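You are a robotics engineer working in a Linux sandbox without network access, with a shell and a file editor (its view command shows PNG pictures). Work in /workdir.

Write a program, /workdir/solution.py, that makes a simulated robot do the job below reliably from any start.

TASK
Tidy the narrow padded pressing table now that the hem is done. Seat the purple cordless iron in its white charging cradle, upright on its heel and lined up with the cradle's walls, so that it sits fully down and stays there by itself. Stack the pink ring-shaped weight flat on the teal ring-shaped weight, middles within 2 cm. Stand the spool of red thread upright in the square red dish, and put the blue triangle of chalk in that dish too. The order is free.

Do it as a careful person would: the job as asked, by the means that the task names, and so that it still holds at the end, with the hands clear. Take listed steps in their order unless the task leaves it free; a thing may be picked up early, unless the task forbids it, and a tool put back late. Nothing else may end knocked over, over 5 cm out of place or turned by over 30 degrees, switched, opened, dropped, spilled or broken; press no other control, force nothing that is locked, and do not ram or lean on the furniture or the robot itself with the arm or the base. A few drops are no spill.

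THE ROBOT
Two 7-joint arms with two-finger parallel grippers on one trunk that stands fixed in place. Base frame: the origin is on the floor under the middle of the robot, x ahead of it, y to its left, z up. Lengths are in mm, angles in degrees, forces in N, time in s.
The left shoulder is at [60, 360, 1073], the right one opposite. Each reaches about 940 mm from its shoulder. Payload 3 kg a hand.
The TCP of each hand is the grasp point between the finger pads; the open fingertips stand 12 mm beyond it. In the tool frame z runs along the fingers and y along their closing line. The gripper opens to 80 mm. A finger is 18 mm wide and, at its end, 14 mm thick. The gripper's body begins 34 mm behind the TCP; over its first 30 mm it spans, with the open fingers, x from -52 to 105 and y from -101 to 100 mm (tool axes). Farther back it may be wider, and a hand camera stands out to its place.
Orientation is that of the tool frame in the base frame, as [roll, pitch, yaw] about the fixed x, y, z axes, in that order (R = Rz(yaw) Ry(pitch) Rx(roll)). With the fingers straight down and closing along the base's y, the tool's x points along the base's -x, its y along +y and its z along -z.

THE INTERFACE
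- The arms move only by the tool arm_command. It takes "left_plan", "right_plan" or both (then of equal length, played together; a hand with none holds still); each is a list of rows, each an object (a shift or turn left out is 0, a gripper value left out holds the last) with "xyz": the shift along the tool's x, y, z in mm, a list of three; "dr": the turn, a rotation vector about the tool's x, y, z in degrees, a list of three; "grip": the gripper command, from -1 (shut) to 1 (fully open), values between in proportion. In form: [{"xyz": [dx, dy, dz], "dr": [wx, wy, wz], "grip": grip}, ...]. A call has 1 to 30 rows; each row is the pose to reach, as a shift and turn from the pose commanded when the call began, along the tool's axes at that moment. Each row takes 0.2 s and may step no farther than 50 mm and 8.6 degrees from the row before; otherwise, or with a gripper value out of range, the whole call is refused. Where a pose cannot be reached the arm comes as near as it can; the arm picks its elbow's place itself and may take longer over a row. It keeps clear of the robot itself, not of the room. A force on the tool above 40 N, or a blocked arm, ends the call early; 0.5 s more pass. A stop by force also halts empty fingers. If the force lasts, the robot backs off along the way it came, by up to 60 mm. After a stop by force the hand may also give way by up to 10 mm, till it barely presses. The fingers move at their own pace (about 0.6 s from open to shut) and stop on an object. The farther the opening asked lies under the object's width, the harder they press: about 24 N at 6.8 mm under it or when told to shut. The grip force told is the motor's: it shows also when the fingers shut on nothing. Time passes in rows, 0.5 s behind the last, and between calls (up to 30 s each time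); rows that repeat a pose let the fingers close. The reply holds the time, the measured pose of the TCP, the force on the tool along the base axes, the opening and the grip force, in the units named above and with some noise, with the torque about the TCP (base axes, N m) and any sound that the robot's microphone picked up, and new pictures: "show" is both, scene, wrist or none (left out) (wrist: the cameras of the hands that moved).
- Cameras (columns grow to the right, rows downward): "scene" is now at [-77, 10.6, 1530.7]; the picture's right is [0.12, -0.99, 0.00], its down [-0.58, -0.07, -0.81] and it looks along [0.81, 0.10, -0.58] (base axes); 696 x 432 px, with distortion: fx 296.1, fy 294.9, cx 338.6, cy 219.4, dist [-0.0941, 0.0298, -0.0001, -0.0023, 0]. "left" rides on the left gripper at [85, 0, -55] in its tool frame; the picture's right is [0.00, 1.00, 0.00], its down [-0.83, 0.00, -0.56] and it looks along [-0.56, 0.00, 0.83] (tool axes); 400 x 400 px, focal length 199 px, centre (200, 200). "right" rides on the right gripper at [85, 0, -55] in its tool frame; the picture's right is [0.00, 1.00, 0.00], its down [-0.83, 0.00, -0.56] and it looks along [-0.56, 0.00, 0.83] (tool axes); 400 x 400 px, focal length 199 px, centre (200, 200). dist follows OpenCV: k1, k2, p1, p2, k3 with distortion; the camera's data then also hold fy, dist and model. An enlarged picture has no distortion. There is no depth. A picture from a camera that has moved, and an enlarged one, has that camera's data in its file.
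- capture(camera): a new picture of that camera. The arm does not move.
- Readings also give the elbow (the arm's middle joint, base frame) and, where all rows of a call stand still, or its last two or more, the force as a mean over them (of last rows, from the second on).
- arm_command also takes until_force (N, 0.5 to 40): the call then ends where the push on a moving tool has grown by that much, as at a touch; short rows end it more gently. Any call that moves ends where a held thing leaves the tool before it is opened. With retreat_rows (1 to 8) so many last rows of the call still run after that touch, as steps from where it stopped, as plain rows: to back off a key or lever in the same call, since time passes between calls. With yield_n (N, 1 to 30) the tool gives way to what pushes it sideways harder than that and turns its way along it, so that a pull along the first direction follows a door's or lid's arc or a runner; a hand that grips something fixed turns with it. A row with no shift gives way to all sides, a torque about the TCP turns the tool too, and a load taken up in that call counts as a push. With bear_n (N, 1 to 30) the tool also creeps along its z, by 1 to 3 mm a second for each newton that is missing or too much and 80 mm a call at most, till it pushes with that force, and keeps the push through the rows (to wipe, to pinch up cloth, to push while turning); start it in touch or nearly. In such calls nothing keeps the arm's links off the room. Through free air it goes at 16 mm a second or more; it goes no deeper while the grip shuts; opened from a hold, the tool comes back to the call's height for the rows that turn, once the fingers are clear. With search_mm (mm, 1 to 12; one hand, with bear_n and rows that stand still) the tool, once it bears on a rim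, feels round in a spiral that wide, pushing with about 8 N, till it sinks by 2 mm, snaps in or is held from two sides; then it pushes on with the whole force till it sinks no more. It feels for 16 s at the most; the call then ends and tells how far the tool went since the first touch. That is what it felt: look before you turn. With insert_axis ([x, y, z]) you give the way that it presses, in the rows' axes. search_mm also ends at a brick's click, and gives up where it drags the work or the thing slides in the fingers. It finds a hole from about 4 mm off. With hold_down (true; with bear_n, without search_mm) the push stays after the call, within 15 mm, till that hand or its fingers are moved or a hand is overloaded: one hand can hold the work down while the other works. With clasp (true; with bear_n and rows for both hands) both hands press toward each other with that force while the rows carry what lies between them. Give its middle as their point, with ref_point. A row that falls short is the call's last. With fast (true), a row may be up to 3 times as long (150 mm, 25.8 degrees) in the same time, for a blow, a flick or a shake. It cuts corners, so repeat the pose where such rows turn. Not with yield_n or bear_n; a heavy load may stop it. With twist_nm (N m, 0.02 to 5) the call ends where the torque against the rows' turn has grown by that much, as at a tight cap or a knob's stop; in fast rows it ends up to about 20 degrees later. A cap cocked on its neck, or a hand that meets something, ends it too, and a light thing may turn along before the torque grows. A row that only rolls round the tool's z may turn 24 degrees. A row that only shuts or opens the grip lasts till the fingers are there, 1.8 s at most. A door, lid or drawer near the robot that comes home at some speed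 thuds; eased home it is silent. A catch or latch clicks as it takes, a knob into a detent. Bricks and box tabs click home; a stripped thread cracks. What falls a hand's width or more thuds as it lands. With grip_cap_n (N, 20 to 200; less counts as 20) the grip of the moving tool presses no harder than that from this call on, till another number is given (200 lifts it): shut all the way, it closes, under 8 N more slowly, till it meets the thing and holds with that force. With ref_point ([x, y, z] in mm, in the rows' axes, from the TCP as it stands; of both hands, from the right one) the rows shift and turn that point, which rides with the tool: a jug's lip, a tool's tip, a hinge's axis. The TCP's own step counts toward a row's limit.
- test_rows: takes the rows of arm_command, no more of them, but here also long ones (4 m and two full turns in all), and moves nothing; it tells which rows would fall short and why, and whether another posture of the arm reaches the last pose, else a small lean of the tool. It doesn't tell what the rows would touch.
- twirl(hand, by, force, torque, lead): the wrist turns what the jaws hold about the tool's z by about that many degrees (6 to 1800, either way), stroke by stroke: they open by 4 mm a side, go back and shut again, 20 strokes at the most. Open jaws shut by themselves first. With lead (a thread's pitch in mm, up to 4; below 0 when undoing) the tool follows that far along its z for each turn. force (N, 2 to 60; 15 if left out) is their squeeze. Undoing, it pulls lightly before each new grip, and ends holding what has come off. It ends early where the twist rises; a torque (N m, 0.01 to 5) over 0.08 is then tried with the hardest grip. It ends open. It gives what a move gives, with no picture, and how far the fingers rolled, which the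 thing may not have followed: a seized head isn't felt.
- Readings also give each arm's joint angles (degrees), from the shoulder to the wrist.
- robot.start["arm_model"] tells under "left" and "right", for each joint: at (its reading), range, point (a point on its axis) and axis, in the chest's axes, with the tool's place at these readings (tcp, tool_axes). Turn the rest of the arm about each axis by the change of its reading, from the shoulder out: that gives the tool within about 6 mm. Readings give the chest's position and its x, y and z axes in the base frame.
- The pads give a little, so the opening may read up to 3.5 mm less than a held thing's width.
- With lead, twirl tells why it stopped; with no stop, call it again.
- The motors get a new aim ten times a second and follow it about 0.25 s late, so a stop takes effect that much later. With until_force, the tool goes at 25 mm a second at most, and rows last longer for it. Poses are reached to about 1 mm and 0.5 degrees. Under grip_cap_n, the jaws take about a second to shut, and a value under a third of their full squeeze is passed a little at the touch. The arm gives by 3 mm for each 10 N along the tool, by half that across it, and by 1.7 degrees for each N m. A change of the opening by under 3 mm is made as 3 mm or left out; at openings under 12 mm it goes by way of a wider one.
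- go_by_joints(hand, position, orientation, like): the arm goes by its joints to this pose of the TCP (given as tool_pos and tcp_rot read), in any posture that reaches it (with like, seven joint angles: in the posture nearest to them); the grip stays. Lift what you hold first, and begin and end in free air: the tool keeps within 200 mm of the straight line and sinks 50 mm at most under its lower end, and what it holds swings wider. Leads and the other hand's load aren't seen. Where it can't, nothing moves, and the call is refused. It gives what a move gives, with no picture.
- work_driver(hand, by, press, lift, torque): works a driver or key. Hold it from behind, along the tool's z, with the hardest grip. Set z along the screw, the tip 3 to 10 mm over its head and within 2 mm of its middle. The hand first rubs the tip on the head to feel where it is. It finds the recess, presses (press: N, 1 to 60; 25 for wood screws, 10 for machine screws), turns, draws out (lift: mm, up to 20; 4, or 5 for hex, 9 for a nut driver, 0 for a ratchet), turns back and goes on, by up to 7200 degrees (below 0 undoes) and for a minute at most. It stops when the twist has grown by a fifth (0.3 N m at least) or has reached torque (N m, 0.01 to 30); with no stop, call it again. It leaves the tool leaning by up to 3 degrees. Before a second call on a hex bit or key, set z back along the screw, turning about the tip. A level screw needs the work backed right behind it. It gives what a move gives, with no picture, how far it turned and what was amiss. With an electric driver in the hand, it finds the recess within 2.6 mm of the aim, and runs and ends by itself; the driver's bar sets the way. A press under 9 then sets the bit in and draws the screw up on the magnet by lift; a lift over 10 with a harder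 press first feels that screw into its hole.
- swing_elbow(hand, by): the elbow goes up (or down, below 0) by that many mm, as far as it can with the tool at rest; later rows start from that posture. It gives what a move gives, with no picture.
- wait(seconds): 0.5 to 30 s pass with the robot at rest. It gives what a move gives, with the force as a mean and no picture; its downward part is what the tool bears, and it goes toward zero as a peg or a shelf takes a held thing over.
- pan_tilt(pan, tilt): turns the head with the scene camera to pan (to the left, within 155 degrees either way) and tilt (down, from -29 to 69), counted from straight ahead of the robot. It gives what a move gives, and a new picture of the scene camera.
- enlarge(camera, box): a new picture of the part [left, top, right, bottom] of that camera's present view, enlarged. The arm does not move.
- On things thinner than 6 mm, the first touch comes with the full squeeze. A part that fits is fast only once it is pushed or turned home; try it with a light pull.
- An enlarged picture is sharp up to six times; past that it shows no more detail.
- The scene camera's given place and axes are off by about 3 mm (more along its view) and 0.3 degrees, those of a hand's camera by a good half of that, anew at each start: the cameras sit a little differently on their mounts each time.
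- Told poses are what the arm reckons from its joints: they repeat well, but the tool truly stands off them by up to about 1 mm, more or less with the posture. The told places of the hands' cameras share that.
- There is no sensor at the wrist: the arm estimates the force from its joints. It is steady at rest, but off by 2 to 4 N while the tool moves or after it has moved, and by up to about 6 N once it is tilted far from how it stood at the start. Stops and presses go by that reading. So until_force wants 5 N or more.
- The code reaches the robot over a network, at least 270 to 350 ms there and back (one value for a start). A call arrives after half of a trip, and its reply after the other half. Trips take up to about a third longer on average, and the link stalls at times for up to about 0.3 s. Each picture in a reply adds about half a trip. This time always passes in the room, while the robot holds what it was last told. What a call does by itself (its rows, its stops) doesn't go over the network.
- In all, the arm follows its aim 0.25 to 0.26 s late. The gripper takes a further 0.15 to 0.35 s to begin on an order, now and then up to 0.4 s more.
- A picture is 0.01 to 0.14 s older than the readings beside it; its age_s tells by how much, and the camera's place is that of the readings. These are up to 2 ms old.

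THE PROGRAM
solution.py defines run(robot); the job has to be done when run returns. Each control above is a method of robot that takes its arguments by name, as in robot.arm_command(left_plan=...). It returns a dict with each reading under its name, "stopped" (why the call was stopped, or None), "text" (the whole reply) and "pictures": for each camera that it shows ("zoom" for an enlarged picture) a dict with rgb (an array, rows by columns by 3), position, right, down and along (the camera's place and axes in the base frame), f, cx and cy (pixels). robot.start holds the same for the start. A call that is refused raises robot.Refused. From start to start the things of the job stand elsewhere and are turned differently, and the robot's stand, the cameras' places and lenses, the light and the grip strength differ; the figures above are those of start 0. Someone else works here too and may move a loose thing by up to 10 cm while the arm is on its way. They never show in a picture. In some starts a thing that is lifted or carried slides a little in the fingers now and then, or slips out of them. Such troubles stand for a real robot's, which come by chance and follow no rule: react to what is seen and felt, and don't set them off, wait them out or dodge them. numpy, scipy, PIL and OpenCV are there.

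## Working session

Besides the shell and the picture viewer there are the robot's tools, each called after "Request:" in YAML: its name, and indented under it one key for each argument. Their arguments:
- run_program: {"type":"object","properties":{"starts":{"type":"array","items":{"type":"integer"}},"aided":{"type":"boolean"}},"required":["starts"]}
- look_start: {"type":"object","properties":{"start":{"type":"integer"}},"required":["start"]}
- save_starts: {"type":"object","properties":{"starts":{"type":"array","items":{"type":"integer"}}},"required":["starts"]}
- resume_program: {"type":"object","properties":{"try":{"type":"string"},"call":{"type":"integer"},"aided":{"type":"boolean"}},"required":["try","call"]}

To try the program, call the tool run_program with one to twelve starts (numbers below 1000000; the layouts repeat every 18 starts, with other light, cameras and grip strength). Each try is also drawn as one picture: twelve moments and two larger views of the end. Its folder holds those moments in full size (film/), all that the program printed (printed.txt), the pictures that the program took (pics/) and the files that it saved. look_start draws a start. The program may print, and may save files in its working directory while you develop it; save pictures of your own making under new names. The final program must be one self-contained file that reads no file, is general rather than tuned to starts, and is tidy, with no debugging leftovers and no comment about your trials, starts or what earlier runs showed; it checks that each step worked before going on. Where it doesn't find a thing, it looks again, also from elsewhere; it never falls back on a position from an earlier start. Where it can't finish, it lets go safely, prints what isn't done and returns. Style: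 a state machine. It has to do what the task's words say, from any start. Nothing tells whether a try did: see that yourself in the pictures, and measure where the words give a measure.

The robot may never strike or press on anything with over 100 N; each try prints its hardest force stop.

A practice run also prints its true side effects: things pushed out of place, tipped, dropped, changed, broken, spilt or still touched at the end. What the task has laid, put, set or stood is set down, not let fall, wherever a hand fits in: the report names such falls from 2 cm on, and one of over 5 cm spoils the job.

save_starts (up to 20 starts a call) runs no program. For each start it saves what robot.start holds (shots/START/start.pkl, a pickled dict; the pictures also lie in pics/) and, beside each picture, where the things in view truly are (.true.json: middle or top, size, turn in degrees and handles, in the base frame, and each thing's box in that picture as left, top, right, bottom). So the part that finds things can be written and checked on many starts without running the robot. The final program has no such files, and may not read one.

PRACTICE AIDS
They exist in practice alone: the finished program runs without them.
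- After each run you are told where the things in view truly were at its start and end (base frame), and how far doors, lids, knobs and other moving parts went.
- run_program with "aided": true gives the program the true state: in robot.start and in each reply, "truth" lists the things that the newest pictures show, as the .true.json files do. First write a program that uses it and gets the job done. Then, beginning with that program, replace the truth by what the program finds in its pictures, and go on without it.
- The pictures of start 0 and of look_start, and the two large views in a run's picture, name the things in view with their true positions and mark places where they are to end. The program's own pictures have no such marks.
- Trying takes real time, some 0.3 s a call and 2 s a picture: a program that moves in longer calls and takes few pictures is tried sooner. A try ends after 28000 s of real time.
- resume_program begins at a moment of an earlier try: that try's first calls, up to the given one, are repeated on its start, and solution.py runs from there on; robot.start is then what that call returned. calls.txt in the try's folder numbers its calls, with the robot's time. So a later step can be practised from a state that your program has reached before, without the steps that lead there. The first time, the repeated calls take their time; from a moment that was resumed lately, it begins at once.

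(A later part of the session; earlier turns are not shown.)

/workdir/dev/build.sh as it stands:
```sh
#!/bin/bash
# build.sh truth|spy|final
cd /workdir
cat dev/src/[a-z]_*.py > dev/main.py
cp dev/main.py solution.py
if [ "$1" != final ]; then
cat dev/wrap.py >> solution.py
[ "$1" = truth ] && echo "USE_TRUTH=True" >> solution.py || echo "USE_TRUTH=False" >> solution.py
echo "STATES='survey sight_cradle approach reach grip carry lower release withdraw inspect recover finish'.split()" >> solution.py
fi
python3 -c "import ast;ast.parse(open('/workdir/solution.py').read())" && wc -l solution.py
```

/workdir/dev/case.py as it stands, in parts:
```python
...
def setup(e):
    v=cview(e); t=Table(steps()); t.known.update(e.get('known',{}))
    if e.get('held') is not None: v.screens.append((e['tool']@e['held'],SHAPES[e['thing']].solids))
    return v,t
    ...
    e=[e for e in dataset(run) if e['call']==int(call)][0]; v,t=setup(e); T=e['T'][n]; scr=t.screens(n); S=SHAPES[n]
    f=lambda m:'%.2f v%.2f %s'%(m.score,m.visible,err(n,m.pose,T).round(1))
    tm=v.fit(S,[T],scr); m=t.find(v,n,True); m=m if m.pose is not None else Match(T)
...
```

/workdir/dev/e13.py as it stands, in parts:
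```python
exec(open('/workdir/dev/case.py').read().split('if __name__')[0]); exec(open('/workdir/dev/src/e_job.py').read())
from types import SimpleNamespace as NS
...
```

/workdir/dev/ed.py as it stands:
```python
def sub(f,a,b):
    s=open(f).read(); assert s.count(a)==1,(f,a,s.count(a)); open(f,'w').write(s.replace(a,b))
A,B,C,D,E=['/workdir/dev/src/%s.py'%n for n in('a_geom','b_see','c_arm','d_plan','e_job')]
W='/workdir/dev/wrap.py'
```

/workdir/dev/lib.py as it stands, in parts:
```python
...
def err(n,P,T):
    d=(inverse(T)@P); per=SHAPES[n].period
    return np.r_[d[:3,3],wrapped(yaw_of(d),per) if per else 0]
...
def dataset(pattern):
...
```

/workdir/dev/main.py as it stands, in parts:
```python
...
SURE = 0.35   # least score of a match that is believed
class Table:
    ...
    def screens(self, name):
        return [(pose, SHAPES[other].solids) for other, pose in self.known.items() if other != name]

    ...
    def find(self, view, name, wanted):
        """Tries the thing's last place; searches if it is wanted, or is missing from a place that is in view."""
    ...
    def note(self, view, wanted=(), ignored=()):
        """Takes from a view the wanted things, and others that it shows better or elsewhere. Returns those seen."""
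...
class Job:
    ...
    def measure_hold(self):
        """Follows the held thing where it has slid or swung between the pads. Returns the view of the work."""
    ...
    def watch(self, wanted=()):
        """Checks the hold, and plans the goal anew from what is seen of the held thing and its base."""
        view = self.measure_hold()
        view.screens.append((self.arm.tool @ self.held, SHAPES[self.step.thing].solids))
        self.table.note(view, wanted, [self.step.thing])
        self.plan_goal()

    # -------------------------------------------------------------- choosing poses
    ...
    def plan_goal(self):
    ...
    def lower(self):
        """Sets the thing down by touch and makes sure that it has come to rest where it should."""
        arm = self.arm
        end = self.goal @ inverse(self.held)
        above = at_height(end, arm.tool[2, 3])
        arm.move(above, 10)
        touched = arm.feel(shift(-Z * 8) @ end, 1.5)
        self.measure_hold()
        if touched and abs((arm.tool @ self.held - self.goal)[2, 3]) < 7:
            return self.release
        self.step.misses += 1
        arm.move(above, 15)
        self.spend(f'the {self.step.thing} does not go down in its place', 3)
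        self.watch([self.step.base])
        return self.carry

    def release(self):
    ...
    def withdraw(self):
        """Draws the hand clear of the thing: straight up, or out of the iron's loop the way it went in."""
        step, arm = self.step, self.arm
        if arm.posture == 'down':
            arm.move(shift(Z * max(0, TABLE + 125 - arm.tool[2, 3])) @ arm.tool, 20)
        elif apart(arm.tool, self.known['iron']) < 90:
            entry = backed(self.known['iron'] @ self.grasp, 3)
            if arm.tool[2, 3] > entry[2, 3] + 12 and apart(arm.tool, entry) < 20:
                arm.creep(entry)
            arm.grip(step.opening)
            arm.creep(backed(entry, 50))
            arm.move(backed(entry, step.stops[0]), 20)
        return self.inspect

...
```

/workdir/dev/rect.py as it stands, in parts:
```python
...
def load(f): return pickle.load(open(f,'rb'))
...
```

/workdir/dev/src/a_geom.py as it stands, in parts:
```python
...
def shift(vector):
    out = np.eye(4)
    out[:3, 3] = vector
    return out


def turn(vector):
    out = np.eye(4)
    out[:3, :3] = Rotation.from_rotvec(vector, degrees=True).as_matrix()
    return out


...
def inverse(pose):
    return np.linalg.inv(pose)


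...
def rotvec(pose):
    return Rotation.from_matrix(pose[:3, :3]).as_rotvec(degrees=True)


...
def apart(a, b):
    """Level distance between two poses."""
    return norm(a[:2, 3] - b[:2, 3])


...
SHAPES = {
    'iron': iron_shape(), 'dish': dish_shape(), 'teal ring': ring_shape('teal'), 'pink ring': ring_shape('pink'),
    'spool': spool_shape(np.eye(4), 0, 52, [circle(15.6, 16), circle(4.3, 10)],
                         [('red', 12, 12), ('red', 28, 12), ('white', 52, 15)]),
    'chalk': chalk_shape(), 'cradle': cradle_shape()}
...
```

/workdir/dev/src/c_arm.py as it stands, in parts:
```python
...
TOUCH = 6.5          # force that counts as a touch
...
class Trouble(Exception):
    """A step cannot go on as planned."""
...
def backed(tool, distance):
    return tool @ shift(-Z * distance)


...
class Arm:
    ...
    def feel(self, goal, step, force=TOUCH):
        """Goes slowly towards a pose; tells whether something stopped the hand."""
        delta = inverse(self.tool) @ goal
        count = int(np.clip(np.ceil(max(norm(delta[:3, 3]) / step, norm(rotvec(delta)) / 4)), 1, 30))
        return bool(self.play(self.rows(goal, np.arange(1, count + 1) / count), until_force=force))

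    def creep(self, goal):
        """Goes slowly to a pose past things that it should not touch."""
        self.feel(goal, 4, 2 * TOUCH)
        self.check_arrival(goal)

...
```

```bash
cd /workdir; cat runs/026_start52/printed.txt | cut -c1-200; echo ======; cat runs/027_start52/printed.txt | cut -c1-200; echo =====; cat runs/027_start66/printed.txt | cut -c1-200; diff -r dev/src_bak2 dev/src | head -80
```

```text
[0] 
  ## in hand iron [-3.  2.  0.] tilt 5 w 56 carry 25
  ## in hand iron [-3.  1.  0.] tilt 5 w 56 carry 26
  !! hold iron [ 3 -1  0] tilt 1/5 carry 26
  ## in hand iron [-2.  2.  0.] tilt 5 w 56 carry 28
  ## in hand iron [-3.  2.  0.] tilt 5 w 56 carry 31
  ## in hand iron [-3.  2. -0.] tilt 5 w 56 carry 34
  ## in hand iron [-3.  2.  1.] tilt 0 w 56 carry 37
  ## in hand iron [-3.  1.  0.] tilt 0 w 56 lower 41
  stop 44 withdraw stopped in row 5 (right hand): the force on the tool changed by as muc
withdraw: the right hand fell short: stopped in row 5 (right hand): the force on the tool changed by as much as was asked; the commanded pose now lies on the row's line, as far along as the tool got
[50] si ap9 rea gr19 ca ca ca ca ca ca lo38 rel wi rec wi in
  ## moved dish [326.0, 43.0, 909.0] -86.0 -> [402.0, 18.0, 909.0] -88.0 tilt 0 in reach
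  stop 67 carry stopped in row 5 (right hand): the held thing left the tool; the comma
carry: the chalk is not in the fingers (opening 15 mm)
  ## moved chalk [316.0, 125.0, 945.0] -14.0 -> [316.0, 123.0, 901.0] -18.0 tilt 0 in recover
[70] ap54 rea gr62 ca ca rec wi in
  !! wrong iron [ 1 27  0  2] survey 73
[81] si ap78
  !! wrong iron [ 0 27  0  2] survey 86
[93] si ap91
[121] ap97 rea gr105 ca ca ca ca ca lo115 rel wi in
  !! wrong iron [ 0 27  0  2] survey 124
[132] si ap129
  !! wrong iron [ 1 27  0  2] survey 137
[144] si ap142
  !! wrong iron [ 1 27  0  2] survey 149
  !! wrong iron [  0 -12   0   3] sight_cradle 153
[156] si ap154
  !! wrong iron [ 0 27  0  2] survey 161
[168] si ap166
  ## in hand spool [-35.  -2.  57.] tilt 90 w 80 inspect 193
  DROP spool 49 [486.0, 12.0, 910.0] -90.0 tilt 90 call 193
hacked: the spool is not in the fingers (opening 80 mm)
  unseen spool inspect 196
[196] ap172 rea gr180 ca ca ca ca ca rec wi in
approach: the right hand fell short: by 5 mm
withdraw: the right hand fell short: by 30 mm
withdraw: the right hand fell short: by 16 mm
[207] ap199 rec wi rec wi rec wi in
approach: the left hand fell short: by 50 mm
[215] ap210 rec wi in
[238] ap218 rea gr226 ca ca ca lo232 rel wi in
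All done.
spool tilt 0 calls 240 time 539.0 cpu 125
======
[0] 
  FAKE cradle [  9. -48.   0.]
[39] si ap9 rea gr20 ca ca ca ca lo30 rel wi in
  FAKE dish [-76.   7.   0.]
  ## in hand chalk [-4.  0.  1.] tilt 1 w 37 carry 57
  ## in hand chalk [-8.  1.  3.] tilt 3 w 37 carry 59
  ## in hand chalk [-7.  0.  4.] tilt 1 w 37 carry 61
  ## in hand chalk [-8.  0.  3.] tilt 0 w 37 lower 64
[67] ap43 rea gr51 ca ca ca ca ca lo61 rel wi in
  stop 80 carry stopped in row 3 (right hand): the held thing left the tool; the comma
carry: the spool is not in the fingers (opening 0 mm)
[83] ap69 rea gr77 ca rec wi in
[107] ap85 rea gr93 ca ca ca ca lo101 rel wi in
  FAKE teal ring [19. 19.  0.]
  ## moved pink ring [468.0, 132.0, 904.0] -14.0 -> [432.0, 47.0, 904.0] -10.0 tilt 0 in reach
[136] ap109 rea ap115 rea gr122 ca ca ca ca lo130 rel wi in
All done.
spool tilt 0 calls 138 time 275.9 cpu 39
=====
[0] 
  FAKE cradle [73. 14.  0.]
[39] si ap9 rea gr20 ca ca ca ca lo30 rel wi in
  FAKE dish [-91. -24.   0.]
  !! wrong dish [-2 57  0  7] carry 59
[69] ap43 rea gr51 ca ca ca ca ca ca lo63 rel wi in
[92] ap71 rea gr78 ca ca ca ca lo86 rel wi in
  FAKE teal ring [-38. -15.   0.]
[114] ap94 rea gr102 ca ca ca lo108 rel wi in
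  unseen pink ring reach 123
  ## in hand pink ring [0. 0. 0.] tilt 21 w 63 grip 125
  ## in hand pink ring [ 1. -1. -0.] tilt 21 w 63 carry 127
[135] ap116 rea gr123 ca ca ca lo129 rel wi in
All done.
spool tilt 0 calls 137 time 264.0 cpu 37
diff -r dev/src_bak2/a_geom.py dev/src/a_geom.py
1a2
> from functools import lru_cache
63a65,73
> def is_near(a, b, distance, angle):
>     miss = inverse(a) @ b
>     return norm(miss[:3, 3]) < distance and norm(rotvec(miss)) < angle
> 
> 
> def is_upright(pose):
>     return pose[2, 2] > 0.7
> 
> 
166d175
<     skins: list = field(default_factory=list)   # (colour, points on the surface, share of them that must show it)
167a177
>     skins: list = field(default_factory=list)   # (colour, points on the surface, share of them that must show it)
179c189,220
<                  [(colour, skin, 0.45)], [(colour, 12, 30)])
---
>                  [(colour, 12, 30)], [(colour, skin, 0.45)])
> 
> 
> def dish_shape():
>     rim = oblong(88.5, 88.5, 6)
>     solid = Solid(np.vstack([level(rim, 4, 25), level(oblong(82, 82, 6), 0)]), wall=3, smooth=True)
>     skin = np.vstack([level(oblong(86, 86, 12), 25), level(oblong(70, 70, 15), 4)])
>     return Shape([solid], 90, 25, [rim], [('bright red', 18, 44)], [('bright red', skin, 0.6)])
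> 
> 
> def chalk_shape():
>     rim = rounded([(0, 15.5), (-13.42, -7.75), (13.42, -7.75)], 7.3)
>     skin = np.vstack([level(rim * 0.7, 8), level(rim[::3] * 0.3, 8), level(rim, 4)])
>     return Shape([Solid(bevelled(rim, 0, 8, 1.5), smooth=True)], 120, 8, [rim, rim * 0.96],
>                  [('blue', 6, 16)], [('blue', skin, 0.55)])
> 
> 
> def cradle_shape():
>     rims = [oblong(116, 108), oblong(100, 92)]
>     solids = [Solid(bevelled(oblong(129, 119, 7.5), 0, 30, 6), smooth=True), Solid(level(rims[0], 30, 44), wall=8)]
>     skin = np.vstack([level(oblong(108, 100, 20), 44), level(oblong(80, 70, 30), 30)])
>     return Shape(solids, 180, 44, rims, skins=[('white', skin, 0.9)])
> 
> 
> def spool_shape(pose, *looks):
>     """The spool in a pose, with the period, top, rims and core that it then has."""
>     parts = [(15.6, 16, 49, 52), (12.8, 24, 5, 49), (15.6, 16, 0, 2.5)]
>     solids = [Solid(moved(pose, level(circle(radius, count), low, high)), smooth=high - low > 10)
>               for radius, count, low, high in parts]
>     skins = [('red', moved(pose, level(circle(12.8, 16), 14, 24, 34)), 0.4),
>              ('white', moved(pose, level(circle(10, 12), 0, 52)), 0.7)]
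>     return Shape(solids, *looks, skins)
208c249,250
< TRIANGLE = rounded([(0, 15.5), (-13.42, -7.75), (13.42, -7.75)], 7.3)
---
> LYING = shift((-26, 0, 15.6)) @ turn(Y * 90)   # the spool on its side, from the spot under its middle
> LYING_SPOOL = spool_shape(LYING, 180, 22, [oblong(50, 26)], [('red', 18, 12)])
210,227c252,255
<     'iron': iron_shape(),
<     'dish': Shape([Solid(np.vstack([level(oblong(88.5, 88.5, 6), 4, 25), level(oblong(82, 82, 6), 0)]), 3, True)],
<                   90, 25, [oblong(88.5, 88.5, 6)],
<                   [('bright red', np.vstack([level(oblong(86, 86, 12), 25), level(oblong(70, 70, 15), 4)]), 0.6)],
<                   [('bright red', 18, 44)]),
<     'teal ring': ring_shape('teal'),
<     'pink ring': ring_shape('pink'),
<     'spool': Shape([Solid(level(circle(15.6, 16), 49, 52)), Solid(level(circle(12.8, 24), 5, 49), smooth=True),
<                     Solid(level(circle(15.6, 16), 0, 2.5))], 0, 52, [circle(15.6, 16), circle(4.3, 10)],
<                    [('red', level(circle(12.8, 16), 14, 24, 34), 0.4), ('white', level(circle(10, 12), 52), 0.7)],
<                    [('red', 12, 12), ('red', 28, 12), ('white', 52, 15)]),
<     'chalk': Shape([Solid(bevelled(TRIANGLE, 0, 8, 1.5), smooth=True)], 120, 8, [TRIANGLE, TRIANGLE * 0.96],
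<                    [('blue', np.vstack([level(TRIANGLE * 0.7, 8), level(TRIANGLE[::3] * 0.3, 8), level(TRIANGLE, 4)]), 0.55)],
<                    [('blue', 6, 16)]),
<     'cradle': Shape([Solid(bevelled(oblong(129, 119, 7.5), 0, 30, 6), smooth=True),
<                      Solid(level(oblong(116, 108), 30, 44), wall=8)], 180, 44, [oblong(116, 108), oblong(100, 92)],
<                     [('white', np.vstack([level(oblong(108, 100, 20), 44), level(oblong(80, 70, 30), 30)]), 0.9)]),
< }
---
>     'iron': iron_shape(), 'dish': dish_shape(), 'teal ring': ring_shape('teal'), 'pink ring': ring_shape('pink'),
>     'spool': spool_shape(np.eye(4), 0, 52, [circle(15.6, 16), circle(4.3, 10)],
>                          [('red', 12, 12), ('red', 28, 12), ('white', 52, 15)]),
```

```bash
cd /workdir; export OMP_NUM_THREADS=1; nproc; cat > dev/evalbase.py <<'E'
import sys; sys.argv=sys.argv[:1]+sys.argv[1:]
__name__='x'
exec(open('/workdir/dev/case.py').read())
rng=np.random.default_rng(1); R=[]
for e in dataset(sys.argv[1]):
    if e['state'] not in('grip','carry') or e['thing']=='iron' or e.get('held') is None: continue
    n={'pink ring':'teal ring'}.get(e['thing'],'dish'); v,t=setup(e); T=e['T'][n]
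    if apart(t.known[n],T)>15: t.known[n]=T
    a=t.find(v,n,False); b=t.find(v,n,True)
    f=lambda m:'%.2f v%.2f %s'%(m.score,m.visible,err(n,m.pose,T).round(0)) if m.pose is not None else '-'
    ang=rng.uniform(0,7); t.known[n]=shift(np.array([np.cos(ang),np.sin(ang),0])*rng.uniform(30,100))@T
    c=t.find(v,n,False); d=t.find(v,n,True)
    g=lambda m:0 if m.score<SURE else 1 if apart(m.pose,T)<7 else 2
    R.append((n,g(a),g(b),g(c),g(d)))
    if 2 in R[-1][1:]: print(e['run'],e['call'],n,'d%.0f'%apart(e['tool'],T),f(a),'|',f(b),'|| moved:',f(c),'|',f(d))
for n in('dish','teal ring'):
    print(n,[np.bincount([r[k] for r in R if r[0]==n],minlength=3).tolist() for k in(1,2,3,4)])
E
(python3 dev/evalbase.py '023*' > /tmp/b1.txt 2>&1 &  python3 dev/evalbase.py '025*' > /tmp/b2.txt 2>&1 & python3 dev/evalbase.py '02[67]*' > /tmp/b3.txt 2>&1; wait); cat /tmp/b[123].txt
```

```text
1
023_start44 81 dish d125 0.83 v0.40 [ 1. -0.  0. -0.] | 0.83 v0.40 [ 1. -0.  0. -0.] || moved: 0.00 v0.00 [-66. -54.   0.   0.] | 0.38 v0.43 [ -8.   6.   0. -11.]
023_start47 58 dish d91 0.82 v0.36 [ 1. -0.  0.  0.] | 0.82 v0.36 [ 1. -0.  0.  0.] || moved: 0.16 v0.36 [ -6. -83.   0.   1.] | 0.36 v0.58 [ -2. -38.   0.  -0.]
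023_start47 60 dish d90 0.70 v0.47 [1. 8. 0. 1.] | 0.70 v0.47 [1. 8. 0. 1.] || moved: 0.00 v0.00 [-70.  68.   0.   0.] | 0.71 v0.47 [1. 8. 0. 0.]
023_start50 74 dish d105 0.79 v0.37 [0. 0. 0. 0.] | 0.79 v0.37 [0. 0. 0. 0.] || moved: 0.00 v0.00 [85. -3.  0.  0.] | 0.47 v0.43 [-11.   0.   0.   0.]
023_start50 76 dish d105 0.66 v0.46 [7. 0. 0. 0.] | 0.66 v0.46 [7. 0. 0. 0.] || moved: 0.36 v0.15 [ -1. -84.   0.  -1.] | 0.83 v0.48 [0. 0. 0. 0.]
dish [[5, 52, 1], [5, 52, 1], [36, 21, 1], [16, 38, 4]]
teal ring [[9, 24, 0], [9, 24, 0], [23, 10, 0], [16, 17, 0]]
025_start104 54 dish d101 0.81 v0.62 [ 0. -2.  0.  1.] | 0.81 v0.62 [ 0. -2.  0.  1.] || moved: 0.56 v0.45 [19. -1.  0.  1.] | 0.56 v0.45 [19. -1.  0.  1.]
025_start104 74 dish d105 0.83 v0.37 [1. 1. 0. 0.] | 0.83 v0.37 [1. 1. 0. 0.] || moved: 0.41 v0.48 [-20.   0.   0.   1.] | 0.41 v0.48 [-20.   0.   0.   1.]
025_start104 76 dish d106 0.72 v0.46 [7. 0. 0. 0.] | 0.72 v0.46 [7. 0. 0. 0.] || moved: 0.40 v0.40 [26.  0.  0. -0.] | 0.72 v0.45 [11.  0.  0.  0.]
025_start128 88 dish d133 0.73 v0.30 [-8.  8.  0. -0.] | 0.73 v0.30 [-8.  8.  0. -0.] || moved: 0.26 v0.49 [33. -1.  0.  0.] | 0.26 v0.49 [33. -1.  0.  0.]
025_start146 56 dish d171 0.77 v0.44 [ 1. -0.  0. -1.] | 0.77 v0.44 [ 1. -0.  0. -1.] || moved: 0.35 v0.50 [21. -0.  0. -0.] | 0.35 v0.50 [21. -0.  0. -0.]
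025_start146 60 dish d9 0.80 v0.90 [-1.  1.  0. -0.] | 0.80 v0.90 [-1.  1.  0. -0.] || moved: 0.38 v0.56 [  3. -66.   0.   0.] | 0.80 v0.90 [-1.  1.  0. -0.]
025_start146 80 dish d133 0.74 v0.29 [-9.  8.  0. -0.] | 0.74 v0.29 [-9.  8.  0. -0.] || moved: 0.00 v0.00 [-91. -25.   0.   0.] | 0.31 v0.42 [  4. -20.   0.   7.]
025_start57 76 dish d114 0.84 v0.47 [ 1. -1.  0.  1.] | 0.84 v0.47 [ 1. -1.  0.  1.] || moved: 0.39 v0.26 [-5. 37.  0. 12.] | 0.80 v0.48 [ 1. -1.  0. -0.]
025_start58 54 dish d96 0.64 v0.32 [10. -1.  0.  0.] | 0.64 v0.32 [10. -1.  0.  0.] || moved: 0.40 v0.47 [-19.  -1.   0.  -0.] | 0.40 v0.47 [-19.  -1.   0.  -0.]
025_start58 94 dish d119 0.59 v0.25 [-5. -6.  0.  0.] | 0.59 v0.25 [-5. -6.  0.  0.] || moved: 0.00 v0.00 [-98.  13.   0.   0.] | 0.21 v0.57 [ 0. 51.  0.  1.]
025_start59 76 dish d82 0.79 v0.39 [ 1.  1.  0. -0.] | 0.79 v0.39 [ 1.  1.  0. -0.] || moved: 0.15 v0.38 [ 33. -35.   0.   8.] | 0.44 v0.47 [27.  1.  0. 10.]
dish [[13, 62, 4], [13, 62, 4], [43, 29, 7], [31, 42, 6]]
teal ring [[12, 28, 0], [12, 28, 0], [30, 10, 0], [19, 21, 0]]
026_start52 109 dish d136 0.67 v0.63 [-3. -2.  0.  0.] | 0.67 v0.63 [-3. -2.  0.  0.] || moved: 0.45 v0.21 [22. 56.  0.  1.] | 0.45 v0.21 [22. 56.  0.  1.]
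026_start62 76 dish d124 0.84 v0.40 [1. 1. 0. 0.] | 0.84 v0.40 [1. 1. 0. 0.] || moved: 0.00 v0.00 [ 19. -36.   0.   0.] | 0.49 v0.43 [ -5.   8.   0. -10.]
027_start64 77 dish d120 0.87 v0.37 [-1.  2.  0. -0.] | 0.87 v0.37 [-1.  2.  0. -0.] || moved: 0.20 v0.17 [80. -3.  0. -4.] | 0.44 v0.41 [-0.  9.  0.  0.]
027_start64 79 dish d120 0.88 v0.42 [-1.  2.  0. -0.] | 0.88 v0.42 [-1.  2.  0. -0.] || moved: 0.04 v0.42 [-84.  42.   0.  -2.] | 0.47 v0.45 [-1.  7.  0.  0.]
027_start66 59 dish d104 0.73 v0.50 [-1. -0.  0.  2.] | 0.73 v0.50 [-1. -0.  0.  2.] || moved: 0.17 v0.58 [-54.  -0.   0.  -1.] | 0.39 v0.53 [-2. 38.  0. -4.]
dish [[19, 110, 0], [19, 110, 0], [85, 43, 1], [45, 79, 5]]
teal ring [[9, 16, 0], [9, 16, 0], [22, 3, 0], [12, 13, 0]]
```

```bash
cd /workdir; sed -n 46,53p runs/027_start67/calls.txt | cut -c1-900; ls runs/027_start67
```

```text
46 85.2 s capture
47 85.9 s enlarge
48 88.2 s arm_command
49 90.1 s arm_command
50 90.4 s capture
51 92.8 s arm_command
52 94.2 s arm_command
53 97.7 s arm_command
cal.json
calls.txt
film
film.png
forces.txt
log.json
md5.json
pics
printed.txt
solution.py
```

```bash
cd /workdir; export OMP_NUM_THREADS=1; python3 - <<'E'
import json
L=json.load(open('runs/027_start67/log.json'))
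e=[e for e in L if e['call']==50][0]
src=open('dev/src/a_geom.py').read().split('# ------------------------------------------------------------------ shapes')[0]
src+='''
K=np.array(%r)
def pointing(yaw, pitch): return turn(Z * yaw) @ turn(Y * (90 + pitch)) @ turn(Z * 180)
def run(robot):
    def tool(r):
        p=shift(r['right_tool_pos']); p[:3,:3]=Rotation.from_euler('xyz',r['right_tcp_rot'],degrees=True).as_matrix(); return p
    r=robot.start; a=tool(r); g=K@shift((-22.5,-12,120))@pointing(90,8)@shift(-Z*3); d=inverse(a)@g
    print(d[:3,3].round(1),rotvec(d).round(1),r['right_force'])
    for s in np.arange(1,11)/10:
        p=a@shift(d[:3,3]*s)@turn(rotvec(d)*s); e=inverse(tool(r))@p
        r=robot.arm_command(right_plan=[{'xyz':e[:3,3].tolist(),'dr':rotvec(e).tolist()}])
        print(s,r['right_tool_pos'],r['right_force'],r['right_wrist_torque'],r['right_gripper_width'],r['right_finger_force'])
'''%e['known']['iron']
open('solution.py','w').write(src)
E
```

```text
(no output)
```

Request:
resume_program:
  try: "027_start67"
  call: 48
  aided: true

```text
start 67: the program ran to its end; ended at 99 s after 10 calls; force stops 0; side effects: none; picture: runs/028_start67/film.png
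truly, at the start (base frame, mm): cordless iron middle [565.0, -133.0, 1022.0], turned -94.0 degrees; iron charging base top [772.0, -43.0, 927.0], turned -94.0 degrees; pattern weight middle [477.0, 28.0, 904.0], turned -87.0 degrees; pattern weight middle [612.0, 27.0, 904.0], turned 170.0 degrees; thread spool middle [464.0, -132.0, 923.0], turned -28.0 degrees; red sorting dish middle [330.0, -55.0, 909.0], turned -94.0 degrees; tailors chalk middle [489.0, -55.0, 901.0], turned -86.0 degrees; door magnet middle [766.0, -496.0, 1240.0], turned -94.0 degrees; cordless iron heat dial middle [564.0, -148.0, 982.0], turned to 0.0 degrees (shut 0.0, open 180.0); iron charging base middle [772.0, -43.0, 919.0], turned -94.0 degrees
truly, at the end (base frame, mm): cordless iron middle [774.0, -47.0, 1052.0], turned -95.0 degrees; iron charging base top [771.0, -43.0, 927.0], turned -94.0 degrees; pattern weight middle [477.0, 28.0, 904.0], turned -87.0 degrees; pattern weight middle [612.0, 27.0, 904.0], turned 170.0 degrees; thread spool middle [464.0, -132.0, 923.0], turned -28.0 degrees; red sorting dish middle [330.0, -55.0, 909.0], turned -94.0 degrees; tailors chalk middle [489.0, -55.0, 901.0], turned -86.0 degrees; iron charging base middle [771.0, -43.0, 919.0], turned -94.0 degrees; drop-leaf table middle [699.0, -74.0, 463.0], turned -94.0 degrees; iron base cord middle [978.0, -198.0, 898.0]
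truly, parts that move: cordless iron heat dial turns from 0 (shut) to 180 (open) degrees: 0 at the start, 0 to 0 on the way, 0 at the end
[-26.5   1.   -7.1] [-0.7 -8.  -5.8] [2.1, -1.2, -2.3]
0.1 [765.4, -24.4, 1073.3] [3.7, -0.7, 2.5] [-0.29, -0.01, 0.09] 59.0 0.1
0.2 [765.1, -24.3, 1072.7] [4.7, -0.1, 9.3] [-0.64, 0.0, 0.02] 59.0 0.1
0.3 [763.5, -24.2, 1068.6] [4.7, -1.3, 11.1] [-0.45, -0.16, 0.12] 59.0 0.2
0.4 [760.7, -23.0, 1055.6] [1.0, -3.9, 3.0] [-0.27, 0.12, -0.18] 59.5 1.6
0.5 [761.7, -21.8, 1059.8] [0.7, -2.5, -1.4] [-0.26, -0.16, -0.26] 59.3 1.4
0.6 [761.6, -22.8, 1058.0] [1.2, -0.4, 1.2] [-0.15, -0.09, -0.11] 59.0 0.1
0.7 [760.2, -22.7, 1056.1] [1.5, -0.5, 1.0] [-0.07, -0.03, -0.1] 59.0 0.0
0.8 [760.4, -23.1, 1051.8] [1.2, 0.1, 0.8] [-0.08, 0.02, -0.18] 59.0 0.2
0.9 [759.4, -21.7, 1050.6] [0.6, -0.8, 1.1] [-0.05, 0.0, -0.09] 59.0 0.7
1.0 [759.1, -21.9, 1047.4] [0.3, -1.2, 1.7] [-0.07, 0.07, 0.01] 59.0 0.0
```

```bash
cd /workdir; python3 - <<'E'
exec(open('/workdir/dev/ed.py').read())
sub(C,'''    def creep(self, goal):
        """Goes slowly to a pose past things that it should not touch."""
        self.feel(goal, 4, 2 * TOUCH)
''','''    def creep(self, goal, force):
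        """Goes slowly to a pose, past things that it may not push harder than that."""
        self.feel(goal, 4, force)
''')
sub(E,'''                arm.creep(entry)
''','''                arm.creep(entry, 25)   # downward, which only presses the iron onto its heel
''')
sub(E,'''arm.creep(backed(entry, 50))''','''arm.creep(backed(entry, 50), 2 * TOUCH)''')
sub(E,'''        """Checks the hold, and plans the goal anew from what is seen of the held thing and its base."""
        view = self.measure_hold()
        view.screens.append((self.arm.tool @ self.held, SHAPES[self.step.thing].solids))
        self.table.note(view, wanted, [self.step.thing])
        self.plan_goal()
''','''        """Checks the hold and plans the goal anew from what is seen. Tells whether the thing's base shows."""
        step, view = self.step, self.measure_hold()
        view.screens.append((self.arm.tool @ self.held, SHAPES[step.thing].solids))
        shows = any(step.base in self.table.note(view, names, [step.thing]) for names in (wanted, [step.base]))
        self.plan_goal()
        return shows
''')
sub(E,'''        self.watch([self.step.base])
        return self.carry
''','''        if not self.watch([self.step.base]) and not touched:
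            raise Trouble(f'the {self.step.base} is no longer in its place')
        return self.carry
''')
E
dev/build.sh spy
```

```text
1280 solution.py
```

```bash
cd /workdir; export OMP_NUM_THREADS=1; cat > dev/evalcr.py <<'E'
__name__='x'
exec(open('/workdir/dev/case.py').read())
n='cradle'; k=0
for e in dataset(sys.argv[1]):
    if e['state'] not in('grip','carry') or e['thing']!='iron' or e.get('held') is None or e['cam']!='zoom': continue
    v,t=setup(e); T=e['T'][n]; k+=1
    a=t.find(v,n,False)
    f=lambda m:'%.2f v%.2f %s'%(m.score,m.visible,err(n,m.pose,T).round(0)) if m.pose is not None else '-'
    if a.score<SURE+.05: print(e['run'],e['call'],f(a),'|',f(t.find(v,n,True)))
print(k)
E
python3 dev/evalcr.py '02[3-7]*'
```

```text
025_start54 23 0.15 v1.00 [-6. -7.  0.  0.] | 0.22 v1.00 [124. -97.   0.   0.]
025_start54 25 0.14 v1.00 [-1. -7.  0. -0.] | 0.21 v1.00 [ 120. -103.    0.  -88.]
025_start54 27 0.11 v1.00 [-1. -7.  0. -0.] | 0.21 v1.00 [ 121. -103.    0.  -88.]
025_start54 29 0.19 v0.95 [-1. -6.  0.  0.] | 0.19 v0.95 [-1. -6.  0.  0.]
137
```

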